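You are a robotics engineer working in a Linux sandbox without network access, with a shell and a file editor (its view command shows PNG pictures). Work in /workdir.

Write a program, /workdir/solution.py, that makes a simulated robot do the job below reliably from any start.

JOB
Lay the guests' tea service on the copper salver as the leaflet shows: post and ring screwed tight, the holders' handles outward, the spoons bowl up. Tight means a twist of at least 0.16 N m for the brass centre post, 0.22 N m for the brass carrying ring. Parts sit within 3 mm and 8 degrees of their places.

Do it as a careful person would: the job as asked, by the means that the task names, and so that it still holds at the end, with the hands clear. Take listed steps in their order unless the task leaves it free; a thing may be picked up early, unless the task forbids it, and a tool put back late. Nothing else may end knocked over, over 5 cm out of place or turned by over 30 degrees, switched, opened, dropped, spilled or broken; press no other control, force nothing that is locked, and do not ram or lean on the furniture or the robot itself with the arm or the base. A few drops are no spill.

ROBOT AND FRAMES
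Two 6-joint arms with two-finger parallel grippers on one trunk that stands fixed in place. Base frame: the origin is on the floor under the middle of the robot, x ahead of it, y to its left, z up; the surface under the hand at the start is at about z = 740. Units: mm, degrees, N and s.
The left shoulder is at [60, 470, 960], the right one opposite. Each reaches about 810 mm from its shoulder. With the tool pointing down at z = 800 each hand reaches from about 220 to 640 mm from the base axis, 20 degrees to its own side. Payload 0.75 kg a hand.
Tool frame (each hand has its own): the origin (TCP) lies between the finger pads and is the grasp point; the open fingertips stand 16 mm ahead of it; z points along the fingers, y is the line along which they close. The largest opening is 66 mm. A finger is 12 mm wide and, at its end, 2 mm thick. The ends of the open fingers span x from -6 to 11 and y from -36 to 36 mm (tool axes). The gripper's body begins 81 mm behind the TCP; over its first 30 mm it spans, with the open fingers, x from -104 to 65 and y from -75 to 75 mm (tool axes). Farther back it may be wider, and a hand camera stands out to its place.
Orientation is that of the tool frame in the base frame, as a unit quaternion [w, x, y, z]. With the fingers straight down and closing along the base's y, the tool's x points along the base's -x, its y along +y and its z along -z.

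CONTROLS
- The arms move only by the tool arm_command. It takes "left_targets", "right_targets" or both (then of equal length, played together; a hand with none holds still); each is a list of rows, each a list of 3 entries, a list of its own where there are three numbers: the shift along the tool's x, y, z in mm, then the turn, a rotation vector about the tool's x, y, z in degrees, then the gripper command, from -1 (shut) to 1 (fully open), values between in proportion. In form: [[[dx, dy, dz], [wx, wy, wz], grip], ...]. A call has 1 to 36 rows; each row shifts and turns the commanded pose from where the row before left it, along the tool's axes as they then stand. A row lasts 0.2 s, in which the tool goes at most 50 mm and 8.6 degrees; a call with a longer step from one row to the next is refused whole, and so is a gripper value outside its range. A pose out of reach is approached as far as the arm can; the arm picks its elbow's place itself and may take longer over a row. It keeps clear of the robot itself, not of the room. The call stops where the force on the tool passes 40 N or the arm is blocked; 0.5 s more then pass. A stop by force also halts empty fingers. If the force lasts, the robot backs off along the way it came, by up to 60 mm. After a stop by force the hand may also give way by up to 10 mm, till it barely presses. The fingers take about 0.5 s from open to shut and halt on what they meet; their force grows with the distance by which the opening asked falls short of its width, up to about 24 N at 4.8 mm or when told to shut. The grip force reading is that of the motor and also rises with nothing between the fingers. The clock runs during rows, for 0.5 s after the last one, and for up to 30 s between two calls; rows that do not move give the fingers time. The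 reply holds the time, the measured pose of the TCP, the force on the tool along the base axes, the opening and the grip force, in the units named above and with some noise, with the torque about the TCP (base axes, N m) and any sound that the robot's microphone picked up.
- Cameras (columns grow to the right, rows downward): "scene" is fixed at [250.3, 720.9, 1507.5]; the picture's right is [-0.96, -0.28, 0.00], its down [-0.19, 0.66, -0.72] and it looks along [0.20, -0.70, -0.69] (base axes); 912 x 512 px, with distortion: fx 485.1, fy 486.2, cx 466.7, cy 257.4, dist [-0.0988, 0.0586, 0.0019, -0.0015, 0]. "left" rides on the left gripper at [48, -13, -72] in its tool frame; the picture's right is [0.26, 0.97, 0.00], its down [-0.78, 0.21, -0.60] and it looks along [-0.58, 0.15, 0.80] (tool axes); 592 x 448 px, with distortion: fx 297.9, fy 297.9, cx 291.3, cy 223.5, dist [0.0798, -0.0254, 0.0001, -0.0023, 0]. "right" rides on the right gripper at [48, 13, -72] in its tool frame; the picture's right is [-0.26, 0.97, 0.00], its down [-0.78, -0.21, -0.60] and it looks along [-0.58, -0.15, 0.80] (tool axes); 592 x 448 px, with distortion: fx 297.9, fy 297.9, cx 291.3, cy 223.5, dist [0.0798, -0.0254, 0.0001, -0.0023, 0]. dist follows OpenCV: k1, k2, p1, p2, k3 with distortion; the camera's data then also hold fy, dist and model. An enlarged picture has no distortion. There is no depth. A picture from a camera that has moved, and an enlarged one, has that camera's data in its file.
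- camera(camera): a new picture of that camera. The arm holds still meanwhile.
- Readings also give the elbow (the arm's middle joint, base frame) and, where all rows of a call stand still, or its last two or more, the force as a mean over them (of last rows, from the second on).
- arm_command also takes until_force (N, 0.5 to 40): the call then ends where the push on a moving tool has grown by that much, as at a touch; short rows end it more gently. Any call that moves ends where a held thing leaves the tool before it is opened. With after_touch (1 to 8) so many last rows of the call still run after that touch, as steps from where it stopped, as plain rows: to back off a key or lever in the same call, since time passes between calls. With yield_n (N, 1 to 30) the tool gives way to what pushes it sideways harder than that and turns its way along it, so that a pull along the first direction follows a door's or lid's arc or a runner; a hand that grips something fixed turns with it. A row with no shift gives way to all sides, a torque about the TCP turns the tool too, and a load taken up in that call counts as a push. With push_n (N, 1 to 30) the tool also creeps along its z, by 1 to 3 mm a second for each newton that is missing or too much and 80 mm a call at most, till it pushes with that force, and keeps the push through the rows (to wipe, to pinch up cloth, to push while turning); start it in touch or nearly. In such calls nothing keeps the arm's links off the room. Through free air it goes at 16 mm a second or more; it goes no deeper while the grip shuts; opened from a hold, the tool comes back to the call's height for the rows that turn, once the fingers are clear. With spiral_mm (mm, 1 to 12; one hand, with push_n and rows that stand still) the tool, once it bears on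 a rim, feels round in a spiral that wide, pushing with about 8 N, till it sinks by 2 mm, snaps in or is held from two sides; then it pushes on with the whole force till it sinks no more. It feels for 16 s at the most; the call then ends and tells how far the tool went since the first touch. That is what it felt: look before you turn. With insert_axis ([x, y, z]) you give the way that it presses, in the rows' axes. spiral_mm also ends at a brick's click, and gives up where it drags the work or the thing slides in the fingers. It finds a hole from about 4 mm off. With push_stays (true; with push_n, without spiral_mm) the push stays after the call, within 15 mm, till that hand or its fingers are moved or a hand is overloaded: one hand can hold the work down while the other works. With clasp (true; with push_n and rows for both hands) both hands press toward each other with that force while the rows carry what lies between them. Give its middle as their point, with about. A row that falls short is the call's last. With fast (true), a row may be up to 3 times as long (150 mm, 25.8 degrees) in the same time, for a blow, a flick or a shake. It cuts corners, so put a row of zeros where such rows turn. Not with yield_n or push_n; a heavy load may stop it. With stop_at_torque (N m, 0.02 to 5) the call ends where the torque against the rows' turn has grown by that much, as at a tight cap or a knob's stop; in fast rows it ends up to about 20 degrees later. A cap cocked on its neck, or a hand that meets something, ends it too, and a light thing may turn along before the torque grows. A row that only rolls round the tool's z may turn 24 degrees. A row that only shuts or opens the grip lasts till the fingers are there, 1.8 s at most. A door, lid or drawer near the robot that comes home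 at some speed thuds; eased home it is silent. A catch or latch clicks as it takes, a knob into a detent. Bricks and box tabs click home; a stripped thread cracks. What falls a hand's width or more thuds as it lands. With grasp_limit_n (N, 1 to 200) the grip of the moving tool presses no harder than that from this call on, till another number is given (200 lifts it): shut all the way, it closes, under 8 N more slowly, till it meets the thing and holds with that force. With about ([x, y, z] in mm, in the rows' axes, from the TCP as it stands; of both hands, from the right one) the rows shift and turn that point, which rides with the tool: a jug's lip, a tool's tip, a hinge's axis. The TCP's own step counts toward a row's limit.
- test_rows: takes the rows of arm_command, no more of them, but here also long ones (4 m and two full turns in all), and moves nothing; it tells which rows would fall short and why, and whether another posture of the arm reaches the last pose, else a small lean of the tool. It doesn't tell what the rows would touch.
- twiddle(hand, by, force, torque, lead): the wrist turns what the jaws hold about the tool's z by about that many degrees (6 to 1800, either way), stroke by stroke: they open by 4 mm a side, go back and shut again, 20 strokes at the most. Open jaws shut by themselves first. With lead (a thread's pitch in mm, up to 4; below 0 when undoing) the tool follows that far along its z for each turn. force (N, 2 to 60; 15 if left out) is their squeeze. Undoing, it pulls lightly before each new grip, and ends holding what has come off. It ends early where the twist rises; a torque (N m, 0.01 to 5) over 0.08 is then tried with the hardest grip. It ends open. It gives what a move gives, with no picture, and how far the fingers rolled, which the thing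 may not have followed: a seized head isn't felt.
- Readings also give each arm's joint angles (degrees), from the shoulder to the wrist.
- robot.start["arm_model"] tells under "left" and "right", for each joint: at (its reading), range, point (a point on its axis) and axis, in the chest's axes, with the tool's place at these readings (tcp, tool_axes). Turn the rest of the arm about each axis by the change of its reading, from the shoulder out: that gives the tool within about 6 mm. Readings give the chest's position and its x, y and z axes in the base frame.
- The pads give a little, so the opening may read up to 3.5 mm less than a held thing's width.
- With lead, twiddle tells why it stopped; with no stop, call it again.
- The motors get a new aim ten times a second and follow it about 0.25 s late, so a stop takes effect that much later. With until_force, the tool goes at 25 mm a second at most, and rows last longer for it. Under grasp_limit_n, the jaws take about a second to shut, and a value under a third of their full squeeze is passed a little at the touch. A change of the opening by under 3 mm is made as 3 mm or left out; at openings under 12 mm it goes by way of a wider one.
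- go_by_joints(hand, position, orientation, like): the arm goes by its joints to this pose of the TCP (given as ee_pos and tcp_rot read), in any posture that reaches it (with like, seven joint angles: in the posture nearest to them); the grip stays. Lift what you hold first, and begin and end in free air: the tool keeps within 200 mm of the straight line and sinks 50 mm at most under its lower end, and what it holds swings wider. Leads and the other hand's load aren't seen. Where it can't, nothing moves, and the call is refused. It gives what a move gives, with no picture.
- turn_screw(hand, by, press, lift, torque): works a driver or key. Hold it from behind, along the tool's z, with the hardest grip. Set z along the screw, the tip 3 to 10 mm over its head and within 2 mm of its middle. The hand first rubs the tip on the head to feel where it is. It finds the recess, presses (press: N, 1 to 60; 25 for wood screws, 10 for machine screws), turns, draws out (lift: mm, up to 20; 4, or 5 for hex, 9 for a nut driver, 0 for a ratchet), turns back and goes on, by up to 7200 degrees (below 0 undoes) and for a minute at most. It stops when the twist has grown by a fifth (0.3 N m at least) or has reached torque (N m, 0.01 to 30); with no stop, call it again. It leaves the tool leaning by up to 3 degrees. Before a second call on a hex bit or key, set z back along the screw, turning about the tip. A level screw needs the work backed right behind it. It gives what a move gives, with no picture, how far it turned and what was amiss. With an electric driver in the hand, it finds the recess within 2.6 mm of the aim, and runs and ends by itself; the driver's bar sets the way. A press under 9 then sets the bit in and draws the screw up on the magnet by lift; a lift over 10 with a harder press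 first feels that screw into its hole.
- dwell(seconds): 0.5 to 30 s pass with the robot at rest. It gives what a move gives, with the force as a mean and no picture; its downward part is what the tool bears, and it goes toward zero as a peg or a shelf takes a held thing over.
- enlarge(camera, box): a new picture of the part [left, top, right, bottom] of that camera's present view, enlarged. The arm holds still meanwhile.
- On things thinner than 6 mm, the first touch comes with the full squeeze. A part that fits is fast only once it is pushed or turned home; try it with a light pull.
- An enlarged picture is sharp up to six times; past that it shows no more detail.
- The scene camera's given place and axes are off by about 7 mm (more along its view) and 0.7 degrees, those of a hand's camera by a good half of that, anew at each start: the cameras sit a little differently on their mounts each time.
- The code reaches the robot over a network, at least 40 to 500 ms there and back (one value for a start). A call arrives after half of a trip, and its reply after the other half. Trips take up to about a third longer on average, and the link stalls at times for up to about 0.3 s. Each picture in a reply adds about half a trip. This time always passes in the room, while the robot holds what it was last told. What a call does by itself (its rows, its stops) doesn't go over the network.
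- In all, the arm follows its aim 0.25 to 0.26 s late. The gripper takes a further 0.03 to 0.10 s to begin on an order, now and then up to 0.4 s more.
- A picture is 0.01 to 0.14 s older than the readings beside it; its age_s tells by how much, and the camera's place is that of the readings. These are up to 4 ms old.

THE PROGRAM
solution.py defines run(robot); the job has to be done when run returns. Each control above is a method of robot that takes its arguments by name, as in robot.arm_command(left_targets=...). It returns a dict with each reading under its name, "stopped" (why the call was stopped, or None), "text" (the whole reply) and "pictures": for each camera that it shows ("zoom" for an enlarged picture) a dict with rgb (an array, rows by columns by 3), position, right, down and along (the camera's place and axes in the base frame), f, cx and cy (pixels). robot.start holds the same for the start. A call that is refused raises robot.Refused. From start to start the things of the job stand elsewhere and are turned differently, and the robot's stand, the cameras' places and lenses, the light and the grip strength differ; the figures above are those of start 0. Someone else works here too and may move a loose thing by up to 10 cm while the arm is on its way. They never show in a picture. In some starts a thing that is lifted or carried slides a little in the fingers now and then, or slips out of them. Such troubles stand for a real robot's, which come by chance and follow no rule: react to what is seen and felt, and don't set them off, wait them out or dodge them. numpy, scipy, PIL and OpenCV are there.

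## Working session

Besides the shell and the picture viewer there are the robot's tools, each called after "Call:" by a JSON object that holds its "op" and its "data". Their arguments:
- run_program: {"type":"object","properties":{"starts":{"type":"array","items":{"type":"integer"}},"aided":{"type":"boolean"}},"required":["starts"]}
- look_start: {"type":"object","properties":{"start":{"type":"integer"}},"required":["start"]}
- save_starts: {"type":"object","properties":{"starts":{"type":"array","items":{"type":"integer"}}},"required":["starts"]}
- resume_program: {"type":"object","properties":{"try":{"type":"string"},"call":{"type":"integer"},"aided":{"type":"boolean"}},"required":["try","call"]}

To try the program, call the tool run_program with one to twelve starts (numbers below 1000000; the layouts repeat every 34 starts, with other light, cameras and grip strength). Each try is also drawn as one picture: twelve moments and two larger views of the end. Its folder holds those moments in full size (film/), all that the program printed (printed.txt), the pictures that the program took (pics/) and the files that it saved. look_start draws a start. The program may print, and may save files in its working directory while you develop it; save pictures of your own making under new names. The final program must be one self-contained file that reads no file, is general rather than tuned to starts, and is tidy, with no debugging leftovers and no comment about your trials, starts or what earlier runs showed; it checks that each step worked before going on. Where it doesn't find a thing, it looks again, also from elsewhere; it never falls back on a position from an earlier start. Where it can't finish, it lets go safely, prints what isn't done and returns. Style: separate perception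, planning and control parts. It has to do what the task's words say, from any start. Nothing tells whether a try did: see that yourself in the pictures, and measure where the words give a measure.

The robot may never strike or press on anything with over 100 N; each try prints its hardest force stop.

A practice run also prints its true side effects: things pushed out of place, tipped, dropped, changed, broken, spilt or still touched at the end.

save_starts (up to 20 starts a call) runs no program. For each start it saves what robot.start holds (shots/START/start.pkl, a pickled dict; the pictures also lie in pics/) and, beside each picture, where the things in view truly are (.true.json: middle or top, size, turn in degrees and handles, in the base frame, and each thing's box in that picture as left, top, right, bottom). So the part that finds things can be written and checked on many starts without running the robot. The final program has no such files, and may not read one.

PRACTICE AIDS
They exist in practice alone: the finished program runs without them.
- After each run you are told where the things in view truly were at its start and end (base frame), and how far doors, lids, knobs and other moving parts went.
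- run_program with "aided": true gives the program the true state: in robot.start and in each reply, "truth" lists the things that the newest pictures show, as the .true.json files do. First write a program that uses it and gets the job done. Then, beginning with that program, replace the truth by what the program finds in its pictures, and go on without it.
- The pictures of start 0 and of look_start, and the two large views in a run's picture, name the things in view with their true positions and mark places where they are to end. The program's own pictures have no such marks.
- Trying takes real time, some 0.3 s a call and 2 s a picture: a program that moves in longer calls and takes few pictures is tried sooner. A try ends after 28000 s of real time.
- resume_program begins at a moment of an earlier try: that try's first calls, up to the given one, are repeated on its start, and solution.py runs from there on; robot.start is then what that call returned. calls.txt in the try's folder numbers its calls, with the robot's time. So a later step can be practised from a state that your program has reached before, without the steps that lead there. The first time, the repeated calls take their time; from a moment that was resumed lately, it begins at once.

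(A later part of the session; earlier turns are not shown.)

```bash
cd /workdir; cat src/c_perception.py
```

```text
# ======================================================================================================================
# Perception
# ======================================================================================================================

RANDOM = np.random.default_rng(0)
DIRECTIONS = 8          # edge directions that the response maps tell apart
TEMPLATE_SIZE = 64


class View:
    """One undistorted picture of a hand's camera. `mount` and `camera` are filled in by the calibration."""

    def __init__(self, hand, picture, joints, opening):
        self.hand, self.joints, self.opening = hand, joints, opening
        self.focal, self.centre = float(picture["f"]), np.array([picture["cx"], picture["cy"]], np.float32)
        self.size = np.array(picture["rgb"].shape[1::-1])
        image = cv2.GaussianBlur(picture["rgb"].astype(np.float32), (0, 0), 0.6)
        red, green, blue = cv2.split(image)
        total = red + green + blue + 40
        self.features = cv2.merge([np.sqrt(total / 3 - 5) * 0.094, (blue - red) / total * 1.5, (green - red) / total * 2.5])
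        self.mount = self.camera = self.maps = None

    @property
    def tool(self):
        return self.camera @ inverse(self.mount)

    def project(self, points):
        return self.focal * points[..., :2] / np.maximum(points[..., 2:], 1) + self.centre

    def sees(self, points):
        """Whether points of the camera's frame are in the picture and not behind a finger."""
        pixels = self.project(points)
        seen = (points[:, 2] > 20) & np.all((pixels > 5) & (pixels < self.size - 6), 1)
        seen[seen] = ~fingers_hide(carry(self.mount, points[seen]), self.mount[:3, 3], self.opening, 0.9)
        return seen

    def visible_edges(self, shape, pose, others=(), pixels_apart=4.0):
        """The edge samples in view of a shape at a pose in the camera's frame, behind others (shape, pose)."""
        eye = inverse(pose)[:3, 3]
        samples = shape.edges(eye, pixels_apart * norm(eye - shape.centre) / self.focal)
        samples = samples[self.sees(carry(pose, samples[:, :3]))]
        for other, other_pose in others:
            back = inverse(other_pose)
            samples = samples[~other.hides(carry(back @ pose, samples[:, :3]), back[:3, 3])]
        return samples

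    def nearest_edges(self, pixels, along, spread):
        """For each pixel, how far across its direction the most likely edge lies, and how clear that edge is."""
        across = np.column_stack([along[:, 1], -along[:, 0]])
        reach = np.ceil(2.5 * spread) + 2
        offsets = np.arange(-reach, reach + 0.1, 0.5)
        taps = (pixels[:, None, None] + offsets[:, None, None] * across[:, None, None]
                + np.array([-1.5, 0, 1.5])[:, None] * along[:, None, None]).reshape(len(pixels), -1, 2)
        profile = cv2.remap(self.features, taps.astype(np.float32), None, cv2.INTER_LINEAR,
                            borderMode=cv2.BORDER_REPLICATE).reshape(len(pixels), -1, 3, 3).mean(2)
        slope, offsets = norm(profile[:, 2:] - profile[:, :-2]), offsets[2:-2]
        before, here, after = slope[:, :-2], slope[:, 1:-1], slope[:, 2:]
        merit = ((here >= after) & (here > before)) * here / (here + 0.06) * np.exp(-0.5 * (offsets / spread) ** 2)
        best = np.arange(len(pixels)), merit.argmax(1)
        before, here, after = before[best], here[best], after[best]
        distance = offsets[best[1]] + 0.25 * (before - after) / np.minimum(before - 2 * here + after, -1e-9)
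        found = merit[best] > 0
        return np.where(found, distance, 0), found * here ** 2 / (here ** 2 + 0.04 ** 2)

    def misfit(self, samples, pose, spread):
        """Each sample's distance to its edge in the picture, the edge's clarity and the distance's rate of change."""
        points, tangents = carry(pose, samples[:, :3]), samples[:, 3:6] @ pose[:3, :3].T
        slant = points[:, :2] / points[:, 2:]
        along = unit(tangents[:, :2] - slant * tangents[:, 2:])
        distance, clarity = self.nearest_edges(self.project(points), along, spread)
        rate = np.column_stack([along[:, 1], -along[:, 0], along[:, 0] * slant[:, 1] - along[:, 1] * slant[:, 0]])
        rate = (rate * self.focal / points[:, 2:]) @ pose[:3, :3]
        return distance, clarity, np.hstack([rate, np.cross(samples[:, :3], rate)])

    def response_maps(self):
        """For each direction, by how many per cent an edge near each pixel beats chance; zero on the fingers."""
        if self.maps is None:
            gx, gy = (cv2.Sobel(self.features, cv2.CV_32F, dx, 1 - dx) / 8 for dx in (1, 0))
            xx, yy, xy = (cv2.GaussianBlur(product.sum(2), (0, 0), 0.9) for product in (gx * gx, gy * gy, gx * gy))
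            power, angle = np.hypot(xx - yy, 2 * xy), np.arctan2(2 * xy, xx - yy)
            strength = power / (power + 0.015 ** 2) * power / (xx + yy + 1e-9)
            maps = np.array([cv2.GaussianBlur(cv2.dilate(strength * np.maximum(-np.cos(angle - double), 0) ** 2,
                                                         np.ones((3, 3))), (0, 0), 1.3) for double in circle(DIRECTIONS)])
            maps -= 0.15 + 0.6 * cv2.blur(maps.mean(0), (15, 15))
            columns, rows = np.meshgrid(*(np.linspace(0, size - 1, size // 6) for size in self.size))
            rays = np.column_stack([(np.column_stack([columns.ravel(), rows.ravel()]) - self.centre) / self.focal,
                                    np.ones(rows.size)])
            clear = self.sees(300 * rays).reshape(rows.shape) if self.mount is not None else np.ones(rows.shape)
            self.maps = (100 * maps * (cv2.resize(clear.astype(np.float32), tuple(self.size.tolist())) > 0.9)).astype(np.int8)
            self.maps[:, [0, -1]] = self.maps[:, :, [0, -1]] = 0
        return self.maps

    def response(self, samples, poses):
        """The mean response of edge samples (one set, or a set for each pose) at poses in the camera's frame."""
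        samples, poses = samples.astype(np.float32, copy=False), poses.astype(np.float32)
        points = poses[:, :3, :3] @ np.swapaxes(samples[..., :3], -1, -2) + poses[:, :3, 3:]
        tangents = poses[:, :3, :3] @ np.swapaxes(samples[..., 3:6], -1, -2)
        depth = np.maximum(points[:, 2], 1)
        x, y = points[:, 0] / depth, points[:, 1] / depth
        angle = np.arctan2(tangents[:, 1] - y * tangents[:, 2], tangents[:, 0] - x * tangents[:, 2])
        width, height = self.size.tolist()
        index = ((angle * (DIRECTIONS / np.pi) + (DIRECTIONS + 0.5)).astype(np.int32) % DIRECTIONS * height
                 + np.clip(y * self.focal + (self.centre[1] + 0.5), 0, height - 1).astype(np.int32)) * width
        index += np.clip(x * self.focal + (self.centre[0] + 0.5), 0, width - 1).astype(np.int32)
        return np.sum(self.response_maps().ravel()[index] * samples[..., 6], 1) / (100 * samples[..., 6].sum(-1))


def fit(edges_at, poses_of, start, mean, information, spreads):
    """Gauss-Newton on the distances between modelled and pictured edges, with a normal prior on the parameters.

    poses_of(parameters) lists poses in a camera's frame; edges_at(poses) lists the view and the edge samples of each.
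    Returns the parameters, their information matrix, and for each pose the weights of matched and of visible samples.
    """
    state, nudges = start.copy(), np.vstack([np.zeros(len(start)), 1e-5 * np.eye(len(start))])
    for spread in spreads:
        terms = edges_at(poses_of(state))
        for _ in range(2):
            total, pull, matches = information.copy(), information @ (mean - state), []
            for (view, samples), poses in zip(terms, poses_of(state + nudges)):
                if len(samples) < 4:
                    matches.append((0.0, 0.0))
                    continue
                distance, clarity, rate = view.misfit(samples, poses[0], spread)
                weight = samples[:, 6] * clarity / (1 + (distance / (0.8 * spread)) ** 2) ** 2
                weight *= min(1, 130 / (weight.sum() + 1e-9)) / spread ** 2
                rate = rate @ to_step(inverse(poses[0]) @ poses[1:]).T / 1e-5
                total += rate.T @ (rate * weight[:, None])
                pull += rate.T @ (weight * distance)
                matches.append((samples[:, 6] @ (clarity * (np.abs(distance) < 1)), samples[:, 6].sum()))
            state = state + np.linalg.solve(total, pull)
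    return state, total, np.array(matches)


def support(matches):
    """The share of the visible edge samples that lie on edges of the pictures; low where few are visible."""
    matched, visible = np.reshape(matches, (-1, 2)).sum(0)
    return matched / (visible + 4)


def explore(score, mean, spread, count, keep):
    """A random search about the mean, which then narrows; returns the best few parameter sets."""
    trials = mean + np.vstack([np.zeros(len(mean)), RANDOM.normal(size=(count, len(mean))) @ spread.T])
    best = trials[np.argsort(-np.concatenate([score(part) for part in np.array_split(trials, count // 5000 + 1)]))[:16]]
    for scale in (0.3, 0.15, 0.07, 0.03):
        trials = best[:, None] + scale * RANDOM.normal(size=(len(best), 40, len(mean))) @ spread.T
        trials[:, 0] = best
        scores = score(trials.reshape(-1, len(mean))).reshape(len(best), -1)
        best = trials[np.arange(len(best)), scores.argmax(1)]
    return best[np.argsort(-scores.max(1))[:keep]]


def thinned(samples, count):
    return samples[np.linspace(0, len(samples) - 1, count).astype(int)]


class Calibration:
    """A Kalman filter over both arms' joint offsets, give and camera mounts, and the places of mat and salver."""

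    ARM = {"left": 0, "right": 16}
    ARM_SPREAD = np.r_[np.array([1.5, 1, 1.5, 3, 1.5, 3.5]) * DEG, np.array([0.15, 0.3, 0.7, 0.7]) * DEG,
                       4, 4, 4, np.full(3, 0.5 * DEG)]
    VIEW_SPREAD = np.r_[0.7, 0.7, 0.7, np.full(3, 0.13 * DEG)]      # what is left unexplained in a single view

    def __init__(self):
        self.state = np.r_[np.zeros(32), 460, 120, 0, 0, 0, 0]
        self.covariance = np.diag(np.r_[self.ARM_SPREAD, self.ARM_SPREAD, 70, 80, 3 * DEG, 0.5, 0.5, 0.3 * DEG] ** 2)

    def joint_errors(self, hand, joints, state=None):
        """By how much the true joint angles exceed the readings."""
        own = (self.state if state is None else state)[..., self.ARM[hand]:]
        errors = own[..., :6] + 0 * joints
        errors[..., 1:5] += own[..., 6:10] * weight_torques(hand, joints)[..., 1:5]
        return errors

    def mount(self, hand, state=None):
        return CAMERA_MOUNT[hand] @ to_pose((self.state if state is None else state)[..., self.ARM[hand]:][..., 10:16])

    def mat(self, state=None):
        state = self.state if state is None else state
        return shift(state[..., 32], state[..., 33], MAT_Z) @ turn(Z, state[..., 34])

    def salver(self, state=None):
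        state = self.state if state is None else state
        return self.mat(state) @ shift(state[..., 35], state[..., 36]) @ turn(Z, state[..., 37])

    def camera(self, view, state):
        tool = tool_pose(view.hand, view.joints + self.joint_errors(view.hand, view.joints, state))
        return tool @ self.mount(view.hand, state) @ to_pose(state[..., 38:])

    def loosen_salver(self, distance):
        self.covariance[35:, 35:] += np.diag([distance, distance, distance / 60]) ** 2

    def fit_mount(self, view):
        """Finds where the camera sits on the hand, from the outline of the open, empty fingers."""
        outline = thinned(fingers_shape(view.opening).rims[:, [0, 1, 2, 3, 4, 5, 13]], 130)

        def poses_of(state):
            return [inverse(self.mount(view.hand, state))]

        start, = explore(lambda states: view.response(outline, poses_of(states)[0]), self.state,
                         1.2 * np.linalg.cholesky(self.covariance), 4000, 1)
        state, information, matches = fit(lambda poses: [(view, outline)], poses_of, start, self.state,
                                          np.linalg.inv(self.covariance), (3, 2, 1, 1))
        view.maps = None
        if support(matches) > 0.6:
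            self.state, self.covariance = state, np.linalg.inv(information)
        return support(matches) > 0.6

    def locate(self, view, things, held=None):
        """Finds the view's camera from the salver and the mat, and learns from it. Returns whether they were seen."""
        mean = np.r_[self.state, np.zeros(6)]
        covariance = np.diag(np.r_[np.zeros(38), self.VIEW_SPREAD ** 2])
        covariance[:38, :38] = self.covariance
        view.mount, view.camera = self.mount(view.hand), self.camera(view, mean)

        def poses_of(state):
            back = inverse(self.camera(view, state))
            return [back @ self.salver(state), back @ self.mat(state)]

        def edges_at(poses):
            others = [(thing.kind.shape, poses[1] @ inverse(self.mat()) @ thing.pose) for thing in things]
            others += [(held[0].shape, inverse(view.mount) @ held[1])] if held else []
            return [(view, view.visible_edges(SALVER, poses[0], others, 7)),
                    (view, view.visible_edges(MAT, poses[1], others + [(SALVER, poses[0])], 7))]

        spread = np.linalg.cholesky(covariance)
        guesses = poses_of(mean + RANDOM.normal(size=(60, 44)) @ spread.T)[0]
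        ahead = carry(inverse(poses_of(mean)[0]), [0, 0, 200.0])
        doubt = norm(view.project(carry(guesses, ahead)).std(0))
        starts = [mean]
        if doubt > 4:
            eye = inverse(poses_of(mean)[0])[:3, 3]
            outlines = [thinned(shape.edges(eye, 4), count) for shape, count in ((SALVER, 70), (MAT, 60))]
            starts = explore(lambda states: sum(map(view.response, outlines, poses_of(states))), mean, 1.2 * spread,
                             int(np.clip(10 * doubt ** 2, 2000, 40000)), 3)
        spreads = (4, 3, 2, 1.4, 1) if doubt > 4 else (3, 1.7, 1)
        state, information, matches = max((fit(edges_at, poses_of, start, mean, np.linalg.inv(covariance), spreads)
                                           for start in starts), key=lambda result: support(result[2]))
        if support(matches) < 0.42 or matches[:, 0].sum() < (100 if doubt > 4 else 10):
            return False
        self.state, self.covariance = state[:38], np.linalg.inv(information)[:38, :38]
        view.mount, view.camera = self.mount(view.hand), self.camera(view, state)
        return True


class Thing:
    """A part that has been found. `place` names where on the salver it sits, once it does."""

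    def __init__(self, kind, pose):
        self.kind, self.pose, self.place = kind, pose, None

    @property
    def middle(self):
        return carry(self.pose, self.kind.shape.centre)


class World:
    """What is known of the table, and the views that show it as it now is. A thing in a hand isn't among its things."""

    def __init__(self):
        self.calibration, self.things, self.views = Calibration(), [], []

    def locate(self, view, held=None):
        """Finds the view's camera. What was measured against the mat or the salver follows their better estimates."""
        mat, salver = self.calibration.mat(), self.calibration.salver()
        seen = self.calibration.locate(view, self.things, held)
        with_mat, with_salver = self.calibration.mat() @ inverse(mat), self.calibration.salver() @ inverse(salver)
        for thing in self.things:
            thing.pose = (with_mat if thing.place is None else with_salver) @ thing.pose
        for earlier in self.views:
            earlier.camera = with_mat @ earlier.camera
        return seen

    def of_kind(self, kind):
        return [thing for thing in self.things if thing.kind is kind]

    def others(self, thing):
        return [other for other in self.things if other is not thing]

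    def beyond_mat(self, points):
        """How far points lie outside the mat along its x and y; negative inside."""
        local = carry(inverse(self.calibration.mat()), points)[..., :2]
        return np.maximum(MAT_EXTENT[0] - local, local - MAT_EXTENT[1])

    def level(self, points):
        """The height of the table, the mat or the salver's floor under the points."""
        on_salver = norm(points[..., :2] - self.calibration.salver()[:2, 3]) < SALVER_RADIUS
        return np.where(self.beyond_mat(points).max(-1) < 0, MAT_Z + SALVER_FLOOR * on_salver, TABLE_Z)

    def occluders(self, view, thing=None):
        back = inverse(view.camera)
        return ([(other.kind.shape, back @ other.pose) for other in self.others(thing)]
                + [(SALVER, back @ self.calibration.salver()), (MAT, back @ self.calibration.mat())])


def fit_thing(world, views, kind, pose, spread, thing=None, search=0, frame=None):
    """Fits a thing's pose to the views. `spread` is the doubt about its shift and turn in a frame, or about its middle.

    With `search`, so many random poses are tried first. Returns the pose and the matches.
    """
    frame = shift(*carry(pose, kind.shape.centre)) if frame is None else frame
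    backs, others = [inverse(view.camera) for view in views], [world.occluders(view, thing) for view in views]

    def moved(state):
        return frame @ to_pose(state) @ (inverse(frame) @ pose)

    def poses_of(state):
        return [back @ moved(state) for back in backs]

    def edges_at(poses):
        return [(view, view.visible_edges(kind.shape, seen, hiding)) for view, seen, hiding in zip(views, poses, others)]

    zero, spread = np.zeros(6), np.array(spread, float)
    starts = [zero]
    if search:
        outlines = [thinned(kind.shape.edges(inverse(seen)[:3, 3], 2), TEMPLATE_SIZE) for seen in poses_of(zero)]
        starts += list(explore(lambda states: sum(map(View.response, views, outlines, poses_of(states))), zero,
                               np.diag(spread), search, 2))
    state, _, matches = max((fit(edges_at, poses_of, start, zero, np.diag(spread ** -2), (3, 2, 1.3, 1))
                             for start in starts),
                            key=lambda result: support(result[2]) - 0.004 * np.sum((result[0] / spread) ** 2))
    return moved(state), matches


def templates(kind, eyes):
    """Sets of edge samples of the kind for viewpoints in its own frame, from a table by direction."""
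    towards = unit(eyes - kind.shape.centre)
    keys = (np.round(np.arccos(np.clip(towards[:, 2], -1, 1)) / (10 * DEG)).astype(int) * 24
            + np.round(np.arctan2(towards[:, 1], towards[:, 0]) / (15 * DEG)).astype(int) % 24)
    present, index = np.unique(keys, return_inverse=True)
    for key in set(present.tolist()) - set(kind.templates):
        eye = carry(turn(Z, key % 24 * 15 * DEG) @ turn(Y, key // 24 * 10 * DEG), 300 * UP) + kind.shape.centre
        samples = kind.shape.edges(eye, EDGE_SPACING)
        share = np.cumsum(samples[:, 6]) / samples[:, 6].sum()
        kind.templates[key] = samples[np.searchsorted(share, (np.arange(TEMPLATE_SIZE) + 0.5) / TEMPLATE_SIZE)]
        kind.templates[key][:, 6] = 1
    return np.array([kind.templates[key] for key in present.tolist()], np.float32), index


def evidence(views, kind, poses, stride=1):
    """How well the views bear out the kind at each of the poses, from every stride-th sample of its templates."""
    total, middles = np.zeros(len(poses)), carry(poses, kind.shape.centre)
    for view in views:
        back = inverse(view.camera)
        ahead = carry(back, middles)
        pixels = view.project(ahead)
        chosen = np.flatnonzero((ahead[:, 2] > 40) & (norm(ahead) < 480) & np.all((pixels > 0) & (pixels < view.size), 1))
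        for part in np.array_split(chosen, len(chosen) // 8000 + 1) if len(chosen) else ():
            eyes = np.einsum("nji,nj->ni", poses[part, :3, :3], view.camera[:3, 3] - poses[part, :3, 3])
            table, index = templates(kind, eyes)
            total[part] += view.response(table[:, ::stride][index], back @ poses[part]) * np.minimum(1, 300 / norm(ahead[part]))
    return total


def rest_turns(kind, lean):
    """The orientations in which a thing of the kind may rest with that lean."""
    if lean % 180 == 0:
        return turn(Z, circle(12)[:6] if kind.period == np.pi else np.zeros(1)) @ turn(X, lean * DEG)
    spins = (np.pi / 2 + np.array([-0.9, 0.9]) * np.pi / 2) if kind is HOLDER else np.zeros(1)
    heading, spin = grid(circle(30), spins)
    return turn(Z, heading) @ turn(X, lean * DEG) @ turn(Z, spin)


def stood(kind, turns, spots, levels):
    """Poses with the given orientations, their middles over the spots and their lowest points at the levels."""
    middle, lowest = carry(turns, kind.shape.centre), carry(turns, kind.hull)[..., 2].min(-1)
    return shift(spots[:, 0, None] - middle[:, 0], spots[:, 1, None] - middle[:, 1], levels[:, None] - lowest) @ turns


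def rest_poses(world, kind, lean, spots):
    """The poses in which a loose thing may rest over the spots, also propped on the mat's edge."""
    turns = rest_turns(kind, lean)
    poses = [stood(kind, turns, spots, world.level(spots))]
    beyond, mat = world.beyond_mat(spots), world.calibration.mat()
    outward = np.sign(carry(inverse(mat), spots)[:, :2])
    for axis, side, prop in itertools.product((X, Y), (-1, 1), (12 * DEG, 24 * DEG)):
        near = spots[(np.abs(beyond[:, axis] - 12) < 22) & (beyond[:, 1 - axis] < 15) & (outward[:, axis] == side)]
        tipped = turned_about(np.zeros(3), np.cross(UP, mat[:3, axis] * side) * prop) @ turns
        poses.append(stood(kind, tipped, near, np.full(len(near), TABLE_Z)))
    return np.concatenate([group.reshape(-1, 4, 4) for group in poses])


def settled(world, kind, pose):
    """The pose set exactly into a rest on flat ground if it is close to one, else None."""
    lean = min(kind.rests, key=lambda rest: abs(rest * DEG - tilt_of(pose))) * DEG
    middle = carry(pose, kind.shape.centre)
    rest = turned_about(middle, unit(np.cross(UP, pose[:3, 2])) * (lean - tilt_of(pose))) @ pose
    points = carry(rest, kind.hull)
    gaps = points[:, 2] - world.level(points)
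    flat = np.ptp(world.level(np.vstack([points[gaps < gaps.min() + 0.5].mean(0), middle]))) == 0
    return shift(z=-gaps.min()) @ rest if flat and abs(lean - tilt_of(pose)) < 5 * DEG and abs(gaps.min()) < 4 else None


LOOSE_SPREAD = (4, 4, 3, 6 * DEG, 6 * DEG, 12 * DEG)
RESTING_SPREAD = (4, 4, 0.8, 1 * DEG, 1 * DEG, 12 * DEG)
FOUND = 0.5             # the least support with which a thing counts as seen


def refine(world, views, kind, pose, thing=None, search=300):
    """Fits a loose thing near the pose, as resting flat if the views allow it. Returns the pose and its matches."""
    merits = {view: view.sees(carry(inverse(view.camera) @ pose, kind.skin[::10])).mean()
              * (1 - norm(view.camera[:3, 3] - pose[:3, 3]) / 600) for view in views}
    views = sorted((view for view in views if merits[view] > max(0.08, 0.5 * max(merits.values()))), key=merits.get)[-3:]
    if not views:
        return pose, np.zeros((1, 2))
    if kind is HOLDER and tilt_of(pose) < 40 * DEG and search:
        spun = pose @ turn(Z, circle(72))
        pose = spun[sum(view.response(HANDLE_EDGES, inverse(view.camera) @ spun) for view in views).argmax()]
    pose, matches = fit_thing(world, views, kind, pose, LOOSE_SPREAD, thing, search)
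    rest = settled(world, kind, pose)
    if rest is not None:
        rest, rest_matches = fit_thing(world, views, kind, rest, RESTING_SPREAD, thing)
        if support(rest_matches) > support(matches) - 0.06:
            return rest, rest_matches
    return pose, matches


def overlaps(kind, pose, thing):
    """Whether a thing of the kind at the pose would take up another one's room."""
    inner = kind.shape.centre + 0.7 * (kind.skin[::4] - kind.shape.centre)
    points = carry(inverse(thing.pose) @ pose, inner)
    return np.mean(np.all(points @ thing.kind.faces[:, :3].T + thing.kind.faces[:, 3] < 0, 1)) > 0.12


def busy_spots(world, views, low, high, step=4.0):
    """The spots of a region of the mat's frame that no view shows to be bare and that some view shows at all."""
    x, y = grid(np.arange(low[0], high[0], step), np.arange(low[1], high[1], step))
    spots = carry(world.calibration.mat(), np.column_stack([x, y, np.full(len(x), 8.0)]))
    bare, shown = np.zeros(len(spots), bool), np.zeros(len(spots), bool)
    for view in views:
        maps, ahead = view.response_maps(), carry(inverse(view.camera), spots)
        to_edge = cv2.distanceTransform(((maps.max(0) < 30) & maps.any(0)).astype(np.uint8), cv2.DIST_L2, 3)
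        column, row = np.clip(view.project(ahead), 0, view.size - 1).astype(int).T
        seen = maps[:, row, column].any(0) & (ahead[:, 2] > 40) & (norm(ahead) < 480)
        bare |= seen & (to_edge[row, column] * ahead[:, 2] / view.focal > 30)
        shown |= seen
    return spots[shown & ~bare]


def detect(world, views, kind, lean, spots):
    """Adds to the world the things of the kind with that lean which the views show, while some are missing."""
    for thing in world.things:
        if thing.place is None and thing.kind is not SPOON:
            spots = spots[norm(spots[:, :2] - thing.middle[:2]) > 0.75 * thing.kind.hull[:, 1].max() + 4]
    if not len(spots) or len(world.of_kind(kind)) >= kind.count:
        return
    poses = rest_poses(world, kind, lean, spots)
    poses = poses[np.argsort(-evidence(views, kind, poses, 6))[:max(3000, len(poses) // 40)]]
    scores = evidence(views, kind, poses)
    candidates = []
    for _ in range(kind.count - len(world.of_kind(kind)) + 3):
        if not len(poses) or scores.max() < 0.15:
            break
        pose = poses[scores.argmax()]
        apart = norm(carry(poses, kind.shape.centre) - carry(pose, kind.shape.centre)) > 14
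        poses, scores = poses[apart], scores[apart]
        candidates.append(refine(world, views, kind, pose))
    for pose, matches in sorted(candidates, key=lambda candidate: -support(candidate[1])):
        if (support(matches) > FOUND and matches[:, 0].sum() > 25 and len(world.of_kind(kind)) < kind.count
                and not any(overlaps(kind, pose, thing) for thing in world.things)):
            world.things.append(Thing(kind, pose))


def fit_spoon(world, views, socket, thing=None):
    """Fits a spoon that stands in a stand or a tube, however it is turned. Returns the pose and its matches."""
    lean, heading, spin = grid(np.array([0, 4 * DEG]), circle(6), circle(24)[:12])
    poses = socket @ turn(Z, heading) @ turn(X, lean) @ turn(Z, spin - heading)
    return fit_thing(world, views, SPOON, poses[evidence(views, SPOON, poses).argmax()],
                     (2, 2, 1, 2.5 * DEG, 2.5 * DEG, 10 * DEG), thing, 300)


HELD_SPREAD = (2.5, 0.8, 2, 3 * DEG, 5 * DEG, 5 * DEG)


def fit_held(world, view, kind, in_hand):
    """Fits the pose in the tool's frame of a thing between the fingers. Returns it and its matches."""
    for looseness, search in ((1, 300), (4, 6000)):
        pose, matches = fit_thing(world, [view], kind, view.tool @ in_hand, looseness * np.array(HELD_SPREAD),
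                                  search=search, frame=view.tool)
        if support(matches) > FOUND:
            break
    return inverse(view.tool) @ pose, matches
```

```bash
cd /workdir; cat src/d_planning.py
```

```text
# ======================================================================================================================
# Planning
# ======================================================================================================================

JOINT_LOW = np.array([-130, -95, 19, -110, 14, -166]) * DEG
JOINT_HIGH = np.array([130, 69, 166, 110, 121, 166]) * DEG
JOINT_EASE = np.array([10, 6, 22, 50, 18, 20]) * DEG       # nearer than this to a limit, a posture is less welcome
LONGEST_SPAN, EASY_SPAN = 604.0, 596.0                      # from the shoulder to the wrist
CARRY_HEIGHT = 852.0                                        # over all loose things but the post, wherever they may be
HOVER = 12.0                                                # over the rim that a thing is put into
RELAY_COST = 4.0                                            # of setting a thing down and taking it anew


def strain(joints):
    """A cost that grows towards the limits of the joints; infinite beyond them."""
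    room = np.minimum(joints - JOINT_LOW, JOINT_HIGH - joints)
    return np.where(np.all(room > 0, -1), np.sum(np.maximum(1 - room / JOINT_EASE, 0) ** 2, -1), np.inf)


def within_reach(hand, tools, point=np.zeros(3), span=LONGEST_SPAN):
    """The tool pose(s), leaned about a point of the tool as far as the arm's length demands, and those leans."""
    pivot = carry(tools, point)
    to_wrist, to_shoulder = wrist_of(tools) - pivot, SHOULDER[hand] - pivot
    a, b = norm(to_wrist), norm(to_shoulder)
    lean = np.maximum(np.arccos(np.clip(np.sum(to_wrist * to_shoulder, -1) / (a * b), -1, 1))
                      - np.arccos(np.clip((a * a + b * b - span ** 2) / (2 * a * b), -1, 1)), 0)
    return turned_about(pivot, unit(np.cross(to_wrist, to_shoulder)) * lean[..., None]) @ tools, lean


def between(start, end, count):
    """Poses along the straight way from one pose to another, both included."""
    share = np.linspace(0, 1, count)[:, None]
    poses = start @ to_pose(share * to_step(inverse(start) @ end))
    poses[:, :3, 3] = start[:3, 3] + share * (end[:3, 3] - start[:3, 3])
    return poses


class Clutter:
    """All that the arm has to keep clear of: a height map grown by several margins, and the column on the salver.

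    The column's dish overhangs, so it is kept as a table of distances by radius and height instead.
    """

    STEP, LOW, SIZE = 2.5, np.array([0.0, -700.0]), np.array([400, 640])
    MARGINS = (2.5, 5, 7.5, 10, 15)
    FINGER_COSTS = np.array([np.inf, 2, 0.8, 0.3, 0.1, 0])          # by the number of margins that are kept
    BODY_COSTS = np.array([np.inf, np.inf, 3, 1.2, 0.4, 0])

    def __init__(self, world, without=None, unseen=0.0):
        mat, salver = world.calibration.mat(), world.calibration.salver()
        column = [thing for thing in world.others(without) if thing.place is not None and thing.kind in (POST, DISH, RING)]
        self.axis, free = salver[:3, 3].astype(np.float32), np.ones((64, 220), np.uint8)
        for thing in column:
            free[self.column_cells(carry(thing.pose, thing.kind.fine_skin))] = 0
        self.column = cv2.distanceTransform(free, cv2.DIST_L2, 5)
        cells = np.column_stack(grid(*(low + self.STEP * np.arange(size) for low, size in zip(self.LOW, self.SIZE)), [0]))
        tops = np.maximum(self.surroundings(world, cells), unseen)
        points = np.vstack([carry(salver, SALVER_SKIN), carry(mat, MAT_SKIN)] + [
            carry(thing.pose, thing.kind.skin) for thing in world.others(without) if thing not in column])
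        np.maximum.at(tops, self.cells(points), points[:, 2])
        tops, ground = (layer.reshape(self.SIZE).astype(np.float32) for layer in (tops, world.level(cells)))
        self.maps = []
        for margin in self.MARGINS:
            disc = cv2.getStructuringElement(cv2.MORPH_ELLIPSE, (2 * int(margin / self.STEP) + 1,) * 2)
            self.maps.append(np.maximum(cv2.dilate(tops, disc) + margin, cv2.dilate(ground, disc) + 0.3 * margin).ravel())

    @staticmethod
    def surroundings(world, cells):
        """The heights of the robot's own stand, of the leaflet, and of what else may stand behind the mat."""
        back = inverse(world.calibration.mat())
        x, y, _ = carry(back, cells).T
        beside = [points[:, 1].min() - 12 for points in (carry(back @ thing.pose, thing.kind.hull) for thing in world.things)
                  if points[:, 0].max() > LEAFLET_FOOT and points[:, 1].min() > 100]
        leaflet = (x > LEAFLET_FOOT) & (y > LEAFLET_SPAN[0]) & (y < min(beside + [LEAFLET_SPAN[1]]))
        return np.max([np.where(leaflet, np.minimum(TABLE_Z + 2.5 * (x - LEAFLET_FOOT), 1020), 0),
                       np.where((x > LEAFLET_FOOT - 15) & (y <= LEAFLET_SPAN[0] - 100), TABLE_Z + 50, 0),
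                       np.where(cells[:, 0] < 178, 838, 0)]
                      + [np.where(norm(cells[:, :2] - shoulder[:2]) < 95, 1030, 0) for shoulder in SHOULDER.values()], 0)

    def cells(self, points):
        i, j = (np.clip((points[..., axis] - np.float32(self.LOW[axis])) * np.float32(1 / self.STEP) + np.float32(0.5),
                        0, int(self.SIZE[axis]) - 1).astype(np.int32) for axis in (X, Y))
        return i * int(self.SIZE[1]) + j

    def column_cells(self, points):
        x, y, z = (points[..., axis] - self.axis[axis] for axis in (X, Y, Z))
        return np.minimum(np.sqrt(x * x + y * y) + 0.5, 63).astype(np.int32), np.clip(z + 0.5, 0, 219).astype(np.int32)

    def margins_kept(self, points, sag=0.0):
        """For each set of points, how many of the margins all of them keep."""
        cells, heights = self.cells(points), points[..., 2] - np.float32(sag)
        kept, live = np.full(len(points), len(self.maps)), np.arange(len(points))
        for heightmap in self.maps[::-1]:
            live = live[np.any(heights[live] < heightmap[cells[live]], 1)]
            kept[live] -= 1
        gap = self.column[self.column_cells(points[kept > 0])].min(1, initial=99)
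        kept[kept > 0] = np.minimum(kept[kept > 0], np.searchsorted(self.MARGINS, gap - 1))
        return kept

    def room(self, hand, joints, openings, load=np.zeros((0, 3)), stride=1):
        """The margins that the fingers and their load keep, and those that the rest of the arm keeps."""
        frames = joint_frames(hand, joints)
        tools = frames[-1].astype(np.float32)
        finger, kept = FINGER_SKIN[::stride].astype(np.float32), []
        for side in (1, -1):
            moved = tools @ shift(y=side * np.broadcast_to(openings, len(tools)) / 2).astype(np.float32)
            kept.append(self.margins_kept(carry(moved, finger * np.float32([1, side, 1]))))
        kept.append(self.margins_kept(carry(tools, load.astype(np.float32))))
        body = np.concatenate([carry(tools, BODY_SKIN[hand][::stride].astype(np.float32)),
                               carry(frames[3].astype(np.float32), FOREARM_SKIN[::stride].astype(np.float32))], 1)
        return np.min(kept, 0), self.margins_kept(body, 3.0)

    def cost(self, hand, joints, openings):
        costs = np.zeros(len(joints))
        for stride in (13, 1):
            live = np.isfinite(costs)
            fingers, body = self.room(hand, joints[live], openings[live], stride=stride)
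            costs[live] = self.FINGER_COSTS[fingers] + self.BODY_COSTS[body]
        return costs


class Grasp:
    """One or many ways to hold a thing: the tool's pose in the thing's frame, and what goes with it.

    The fingers come from `back` behind it with that `opening`, pass the thing's side for the last `depth` of the way,
    and close to the `width`.
    """

    def __init__(self, *fields):
        self.fields = [np.asarray(field) for field in fields]
        self.pose, self.width, self.opening, self.back, self.depth, self.cost = self.fields

    def __getitem__(self, index):
        return Grasp(*(field[index] for field in self.fields))

    def shifted_to(self, pose):
        return Grasp(pose, *self.fields[1:])

    @property
    def coaxial(self):
        """Whether the tool's axis is the thing's, as it has to be for screwing."""
        point, along = self.pose[..., :3, 3], self.pose[..., :3, 2]
        return (along[..., 2] < -np.cos(6 * DEG)) & (norm(point[..., :2] + 4 * along[..., :2]) < 2.5)


def pinch(points, opening):
    """How wide the fingers stand when they have closed on points of the tool's frame, and where their middle is."""
    low, high, face = (np.interp(-points[:, 2], -FINGER_SECTIONS[:, 0], FINGER_SECTIONS[:, i]) for i in (1, 2, 3))
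    caught = (points[:, 2] < FINGERTIP) & (points[:, 0] > low) & (points[:, 0] < high) & (np.abs(points[:, 1]) < opening / 2 + face)
    one, other = (np.max(side * points[caught, 1] - face[caught], initial=-opening) for side in (1, -1))
    return one + other, (one - other) / 2


def touches(kind, pose, opening, margin):
    """Whether the gripper at a pose in the thing's frame comes within the margin of the thing."""
    points = carry(inverse(pose), kind.skin).astype(np.float32)
    near = on_finger(points[(np.abs(points[:, 0]) < 32) & (points[:, 2] < FINGERTIP + 3)], opening)
    return (FINGER.contains(near[near[:, 1] > -3], margin).any()
            or any(body.contains(points[points[:, 2] < -62], 6).any() for body in GRIPPER_BODY.values()))


@functools.cache
def grasps_of(kind):
    """The grasps in which only the pads touch a thing of the kind; for a round one, those with one heading."""
    pitches = np.r_[np.arange(-45, 46, 5), 52, 60, 68, 76, np.arange(90, 271, 18), -76, -68, -60, -52] * DEG
    rows = []
    for site in kind.sites:
        opening = site.opening
        nearby = kind.fine_skin[norm(kind.fine_skin - site.point) < opening / 2 + 35]
        for heading, pitch in itertools.product(site.headings, pitches):
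            poses = (shift(*site.point) @ turn(Z, heading - np.pi / 2) @ shift(np.arange(-6, 7, 2) if site.slack else [0])
                     @ turn(Y, np.pi + pitch) @ shift(-site.aside, 0, site.depth - FINGERTIP))
            (width, middle), pose = min(((pinch(carry(inverse(pose), nearby), opening), pose) for pose in poses),
                                        key=lambda option: option[0][0])
            pose = pose @ shift(y=middle * (site.slack > 0))
            if width < site.width + site.slack + 0.5 and not any(touches(kind, pose @ shift(z=-gap), opening, 1.5) for gap in (0, 25)):
                back = max(40, FINGERTIP + 15 - carry(inverse(pose), kind.hull)[:, 2].min())
                rows.append((pose, max(width, site.width), opening, back, site.depth + 8, site.hold + site.swivel * abs(wrap(pitch))))
    return Grasp(*zip(*rows))


def handling_costs(clutter, hand, poses, grasps, depth):
    """The cost of taking a thing from each of the poses, or of leaving it there, with each of the grasps.

    `depth` is how far the thing has to move straight up or down there.
    """
    tools = poses[:, None] @ grasps.pose
    costs = np.where(tools[..., 2, 2] < -0.15, 0.3 * (1 + tools[..., 2, 2]) + 2 * np.abs(tools[..., 2, 1]), np.inf)
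    live = np.nonzero(np.isfinite(costs))
    costs[live] += strain(joints_for(hand, within_reach(hand, tools[live])[0]))
    for share_back, rise, most_lean in ((0, 0, 2), (0, depth, 3), (0, depth + HOVER, 5), (0.5, 0, 4), (1, 0, 8)):
        live = np.nonzero(np.isfinite(costs))
        for part in np.array_split(np.arange(len(live[0])), len(live[0]) // 500 + 1):
            index = live[0][part], live[1][part]
            station, lean = within_reach(hand, shift(z=rise) @ tools[index] @ shift(z=-share_back * grasps.back[index[1]]))
            joints = joints_for(hand, station)
            cost = np.where(lean < most_lean * DEG, 0.2 * strain(joints) + lean / (most_lean * DEG), np.inf)
            fine = np.isfinite(cost)
            if (rise != depth or not rise) and fine.any():
                cost[fine] += (0.4 if share_back or rise else 1) * clutter.cost(hand, joints[fine], grasps.opening[index[1]][fine])
            costs[index] += cost
    return costs


class Place:
    """Where a thing may be put: its pose, the turns about its axis that will do, with their costs, and its depth.

    A thing with a `foot` of some radius may be let go slightly tipped, and then settles by itself.
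    """

    def __init__(self, pose, depth=0.0, spins=(0.0,), spin_costs=0.0, name=None, threaded=False, foot=0.0):
        self.pose, self.depth, self.name, self.threaded, self.foot = pose, depth, name, threaded, foot
        self.poses, self.pose_costs = pose @ turn(Z, spins), np.broadcast_to(spin_costs, len(spins))

    def allow_tipping(self):
        tips = shift(z=self.foot * np.sin(TIP)) @ turn(Z, circle(6)) @ turn(X, TIP) @ turn(Z, -circle(6))
        self.poses = np.vstack([self.poses, *(self.pose @ tips[:, None] @ inverse(self.pose) @ self.poses)])
        self.pose_costs, self.foot = np.concatenate([self.pose_costs] + 6 * [self.pose_costs + 1.0]), 0.0

    def costs(self, clutter, hand, grasps):
        costs = handling_costs(clutter, hand, self.poses, grasps, self.depth) + self.pose_costs[:, None]
        return costs + np.where(grasps.coaxial, 40 * (np.pi - tilt_of(grasps.pose)), np.inf) if self.threaded else costs


TIP = 5 * DEG
FEET = {HOLDER: 20.0, GLASS: 17.5, LID: 29.0}
ANY_SPIN = circle(24)
DEPTHS = {POST: 10.0, DISH: 44.0, RING: 10.0, HOLDER: 7.0, GLASS: 22.0, LID: 6.0, SPOON: 40.0}


def places_for(world, kind):
    """The places of a kind on the salver, from the hardest to reach to the easiest."""
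    salver = world.calibration.salver()
    poses = salver @ {POST: shift(z=[12]), DISH: shift(z=[92]), RING: shift(z=[126]), HOLDER: SEATS,
                      GLASS: SEATS @ shift(z=13), LID: SEATS @ shift(z=93.2), SPOON: TUBES}[kind]
    below = {GLASS: HOLDER, LID: GLASS}.get(kind)
    for thing in world.of_kind(below):
        if thing.place is not None:
            poses[thing.place, :2, 3] = carry(thing.pose, below.height * UP)[:2]
    spins = np.zeros(1) if kind is HOLDER else circle(24 if kind.period else 48)
    spin_costs = 0.8 * np.abs(wrap(spins - SPOON_SPIN, np.pi)) * (kind is SPOON)
    places = [Place(pose, DEPTHS[kind], spins, spin_costs, name, kind in (POST, RING), FEET.get(kind, 0.0))
              for name, pose in enumerate(poses)]
    shoulders = [SHOULDER["right"]] if kind is SPOON else SHOULDER.values()
    return sorted(places, key=lambda place: -min(norm(place.pose[:2, 3] - shoulder[:2]) for shoulder in shoulders))


def on_salver(world, thing):
    return norm(thing.middle[:2] - world.calibration.salver()[:2, 3]) < SALVER_RADIUS


def origin_of(world, thing):
    """The place that a thing is to be taken from. An upright spoon turns a little to suit the fingers."""
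    kind, upright = thing.kind, tilt_of(thing.pose) < 20 * DEG
    if kind is SPOON and upright:
        spins = np.arange(-75, 91, 15) * DEG
        return Place(thing.pose, DEPTHS[kind], spins, 1.5 * spins ** 2)
    return Place(thing.pose, DEPTHS[kind] * on_salver(world, thing), (0.0,) if kind.period else ANY_SPIN)


def stopovers(world, thing, lean=0):
    """Free places where the thing may be set down to be taken anew, those first that both hands reach."""
    kind, mat, salver = thing.kind, world.calibration.mat(), world.calibration.salver()
    others = np.vstack([carry(other.pose, other.kind.hull) for other in world.others(thing)] + [carry(mat, MAT_SKIN)])
    if kind is SPOON:
        return [Place(pose, DEPTHS[kind], ANY_SPIN) for pose in np.vstack([salver @ TUBES, mat @ STANDS])
                if all(norm(other.pose[:2, 3] - pose[:2, 3]) > 12 for other in world.of_kind(kind))]
    radius = norm(kind.hull[:, :2]).max() if lean == 0 else kind.shape.radius
    spots = carry(mat, np.column_stack(grid(*(np.arange(low + radius + 4, high - radius - 4, 12)
                                              for low, high in MAT_EXTENT.T), [0])))
    free = np.minimum(cKDTree(others[:, :2]).query(spots[:, :2])[0], norm(spots[:, :2] - salver[:2, 3]) - SALVER_RADIUS)
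    farthest = np.max([norm(spots[:, :2] - shoulder[:2]) for shoulder in SHOULDER.values()], 0)
    order = np.argsort(farthest - 3 * np.minimum(free - radius, 45))
    chosen = []
    for spot in spots[order[free[order] > radius + 10]]:
        if len(chosen) < 12 and all(norm(spot - other) > 50 for other in chosen):
            chosen.append(spot)
    if lean:
        return [Place(pose, 0.0, (0.0,) if kind.period else ANY_SPIN) for spot in chosen[:4]
                for pose in stood(kind, rest_turns(kind, lean), spot[None], spot[None, 2])[0, ::5]]
    return [Place(shift(*spot), 0.0, circle(12) if kind.period else ANY_SPIN) for spot in chosen]


class Transfer:
    """A plan to take a thing with one hand and put it down; `via` is the place, if that isn't yet its own."""

    def __init__(self, cost, thing=None, hand=None, via=None, grasp_costs=None, tipping=False):
        self.cost, self.thing, self.hand, self.via, self.grasp_costs = cost, thing, hand, via, grasp_costs
        self.tipping = tipping


def plan_transfer(world, things, place, penalties):
    """The best way to bring one of the things to the place, or at least nearer to it; None if there is none.

    `penalties` maps a thing and a hand to the cost of each grasp that earlier failures add.
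    """
    kind = things[0].kind
    grasps, clutters = grasps_of(kind), {thing: Clutter(world, thing) for thing in things}
    taking = {(thing, hand): origin_of(world, thing).costs(clutters[thing], hand, grasps).min(0) + grasps.cost
              + penalties.get((thing, hand), 0) for thing in things for hand in SIDE}
    ease = {thing: min(taking[thing, hand].min() for hand in SIDE) for thing in things}
    things = sorted((thing for thing in things if np.isfinite(ease[thing])), key=ease.get)
    if not things:
        return None
    if kind is SPOON:
        # A spoon in a tube bars the way to the stands behind it, so the awkward ones go first.
        things = [max(things, key=lambda thing: ease[thing] + 99 * on_salver(world, thing))]
    clutter = clutters[things[0]] if len(things) == 1 else Clutter(world)
    leaving = {hand: place.costs(clutter, hand, grasps).min(0) for hand in SIDE}
    tipping = place.foot and min((costs + grasps.cost).min() for costs in leaving.values()) > 2.5
    if tipping:
        place.allow_tipping()
        leaving = {hand: place.costs(clutter, hand, grasps).min(0) for hand in SIDE}
    best = min((Transfer((taking[thing, hand] + leaving[hand]).min(), thing, hand, None, leaving[hand], tipping)
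                for thing in things for hand in SIDE), key=lambda plan: plan.cost)
    for thing in things:
        if ease[thing] + RELAY_COST > best.cost:
            break
        for via in stopovers(world, thing):
            there = {hand: via.costs(clutters[thing], hand, grasps) for hand in SIDE}
            if not kind.period:
                there = {hand: costs.min(0, keepdims=True) for hand, costs in there.items()}
            onward = np.min([(there[hand] + leaving[hand] + grasps.cost).min(1) for hand in SIDE], 0)
            for hand in SIDE:
                totals = (there[hand] + taking[thing, hand]).min(1) + onward + RELAY_COST
                if totals.min() < best.cost:
                    spin = totals.argmin()
                    stop = Place(via.poses[spin], via.depth) if kind.period else via
                    best = Transfer(totals.min(), thing, hand, stop, there[hand][spin])
            if best.cost < 2 * RELAY_COST:
                return best
    if np.isfinite(best.cost):
        return best
    return plan_righting(world, things, taking, clutters)


def plan_righting(world, things, taking, clutters):
    """A transfer that leaves one of the things upright, or else lying so that it can be set upright; or None."""
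    best, grasps = Transfer(np.inf), grasps_of(things[0].kind)
    from_the_top = np.where(tilt_of(grasps.pose) > 117 * DEG, grasps.cost, np.inf)
    for thing in things:
        for lean in (lean for lean in thing.kind.rests if lean * DEG < tilt_of(thing.pose) + 10 * DEG and lean < 110):
            for via in stopovers(world, thing, lean):
                if norm(via.pose[:2, 3] - thing.pose[:2, 3]) < 30 and not lean or best.cost < lean / 10:
                    continue
                there = {hand: via.costs(clutters[thing], hand, grasps).min(0) for hand in SIDE}
                onward = min((costs + from_the_top).min() for costs in there.values()) + lean / 10
                best = min([best] + [Transfer((there[hand] + taking[thing, hand]).min() + onward, thing, hand, via, there[hand])
                                     for hand in SIDE], key=lambda plan: plan.cost)
    return best if np.isfinite(best.cost) else None


def plan_grip(world, plan, penalty, near=None):
    """The grasp for a transfer and the tool's pose for it, if need be near a given one; None if there is none."""
    origin, grasps = origin_of(world, plan.thing), grasps_of(plan.thing.kind)
    costs = origin.costs(Clutter(world, plan.thing), plan.hand, grasps) + grasps.cost + plan.grasp_costs + penalty
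    tools = origin.poses[:, None] @ grasps.pose
    if near is not None:
        costs += 4 * norm(to_step(inverse(near) @ tools)[..., 3:]) + 0.02 * norm(tools[..., :3, 3] - near[:3, 3])
    spin, index = np.unravel_index(costs.argmin(), costs.shape)
    return (index, tools[spin, index]) if np.isfinite(costs.min()) else None


def plan_release(clutter, hand, grasp, places, near=None):
    """The first of the places that a held thing can be put in, and its pose there; None if there is none."""
    for place in places:
        costs = place.costs(clutter, hand, grasp[None])[:, 0]
        if near is not None:
            costs += 4 * norm(to_step(inverse(near) @ place.poses @ grasp.pose)[..., 3:])
        if np.isfinite(costs.min()):
            return place, place.poses[costs.argmin()]
    return None


def rising(hand, joints, lift):
    """The joint angles along a straight lift; the tool leans where the arm would be too short."""
    start = tool_pose(hand, joints)
    span = np.linspace(max(norm(wrist_of(start) - SHOULDER[hand]), EASY_SPAN), EASY_SPAN, 12)
    tools = within_reach(hand, shift(*np.linspace(np.zeros(3), lift, 12).T) @ start, span=span)[0]
    way = np.unwrap(np.vstack([joints, joints_for(hand, tools)[1:]]), axis=0)
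    way = way[:np.argmax(np.r_[np.isnan(way).any(1), True])]
    return np.clip(way, np.minimum(JOINT_LOW, joints), np.maximum(JOINT_HIGH, joints))


def plan_route(clutter, hand, start, goal, opening, load=np.zeros((0, 3)), lowest=CARRY_HEIGHT):
    """Legs of joint angles from start to goal: up, across and down, as low as is free; None if no height is."""
    def kept(leg):
        return np.minimum(*clutter.room(hand, leg, opening, load))

    def way_up(joints, height):
        tool = tool_pose(hand, joints)
        rise = max(0, height - carry(tool, np.vstack([[0, opening / 2, FINGERTIP], [0, -opening / 2, FINGERTIP], load]))[:, 2].min())
        drifts = np.zeros(2), 0.3 * unit(tool[:2, 3] - clutter.axis[:2]), -0.6 * tool[:2, 2]
        ways = [rising(hand, joints, rise * np.r_[drift, 1]) for drift in drifts]
        way, margins = max(((way, kept(way)) for way in ways), key=lambda option: (option[1].min(), option[1].mean()))
        return way if margins.min() >= min(margins[0], 3) else None

    for height in np.arange(lowest, 1130, 22):
        up, down = way_up(start, height), way_up(goal, height)
        if up is not None and down is not None:
            across = np.linspace(up[-1], down[-1], int(np.abs(down[-1] - up[-1]).max() / (1.5 * DEG)) + 3)
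            if kept(across).min() == len(clutter.MARGINS):
                return [up, across, down[::-1]]
    return None


SIGHT_SPAN, SIGHT_CELLS = np.array([0.88, 0.66]), 41        # the tangents of half the cameras' angles of view


@functools.cache
def sight_of(hand):
    """Which directions of a hand's camera the open fingers leave free."""
    rays = np.column_stack(grid(*(np.linspace(-span, span, SIGHT_CELLS) for span in SIGHT_SPAN), [1]))
    hidden = fingers_hide(carry(CAMERA_MOUNT[hand], 300 * rays), CAMERA_MOUNT[hand][:3, 3], FULL_OPENING, 5)
    return np.pad(~hidden.reshape(SIGHT_CELLS, SIGHT_CELLS)[1:-1, 1:-1], 1)


def coverage(hand, cameras, spots):
    """How well, from 0 to 1, a camera at each of the poses shows what stands at each of the spots."""
    shown = 1
    for height in (0, 45):
        ahead = carry(inverse(cameras), spots + height * UP)
        slant = ahead[..., :2] / np.maximum(ahead[..., 2:], 1) / SIGHT_SPAN
        index = np.round((np.clip(slant, -1, 1) + 1) * (SIGHT_CELLS - 1) / 2).astype(int)
        shown = shown * sight_of(hand)[index[..., 0], index[..., 1]]
    distance = norm(spots - cameras[..., None, :3, 3])
    steepness = (cameras[..., None, 2, 3] - spots[:, 2]) / distance
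    return shown * np.clip((450 - distance) / 170, 0, 1) * np.clip((steepness - 0.45) / 0.25, 0, 1)


def plan_look(clutter, hand, joints, spots, needs, earlier=(), distances=(220, 340)):
    """The posture whose picture does most for the spots' needs, and its gain.

    It keeps away from the places of the earlier views' cameras.
    """
    count = 5000
    targets = spots[RANDOM.choice(len(spots), count, p=needs / needs.sum())]
    azimuth, spin, slant, distance = RANDOM.uniform([0, 0, 0, distances[0]], [2 * np.pi, 2 * np.pi, 0.8, distances[1]],
                                                    (count, 4)).T
    cameras = (shift(*targets.T) @ turn(Z, azimuth) @ turn(Y, np.pi + slant) @ turn(Z, spin) @ shift(z=-distance)
               @ turn(X, -20 * DEG))
    postures = joints_for(hand, cameras @ inverse(CAMERA_MOUNT[hand]))
    live = np.flatnonzero(strain(postures) < 0.5)[:600]
    live = live[np.minimum(*clutter.room(hand, postures[live], FULL_OPENING)) == len(clutter.MARGINS)]
    if not len(live):
        return None, 0.0
    gains = coverage(hand, cameras[live], spots) @ needs
    merits = gains * (1 - 0.05 * np.abs(postures[live] - joints).max(1))
    for view in earlier:
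        merits *= np.clip(norm(cameras[live, :3, 3] - view.camera[:3, 3]) / 120, 0.3, 1)
    return postures[live[merits.argmax()]], gains[merits.argmax()]
```

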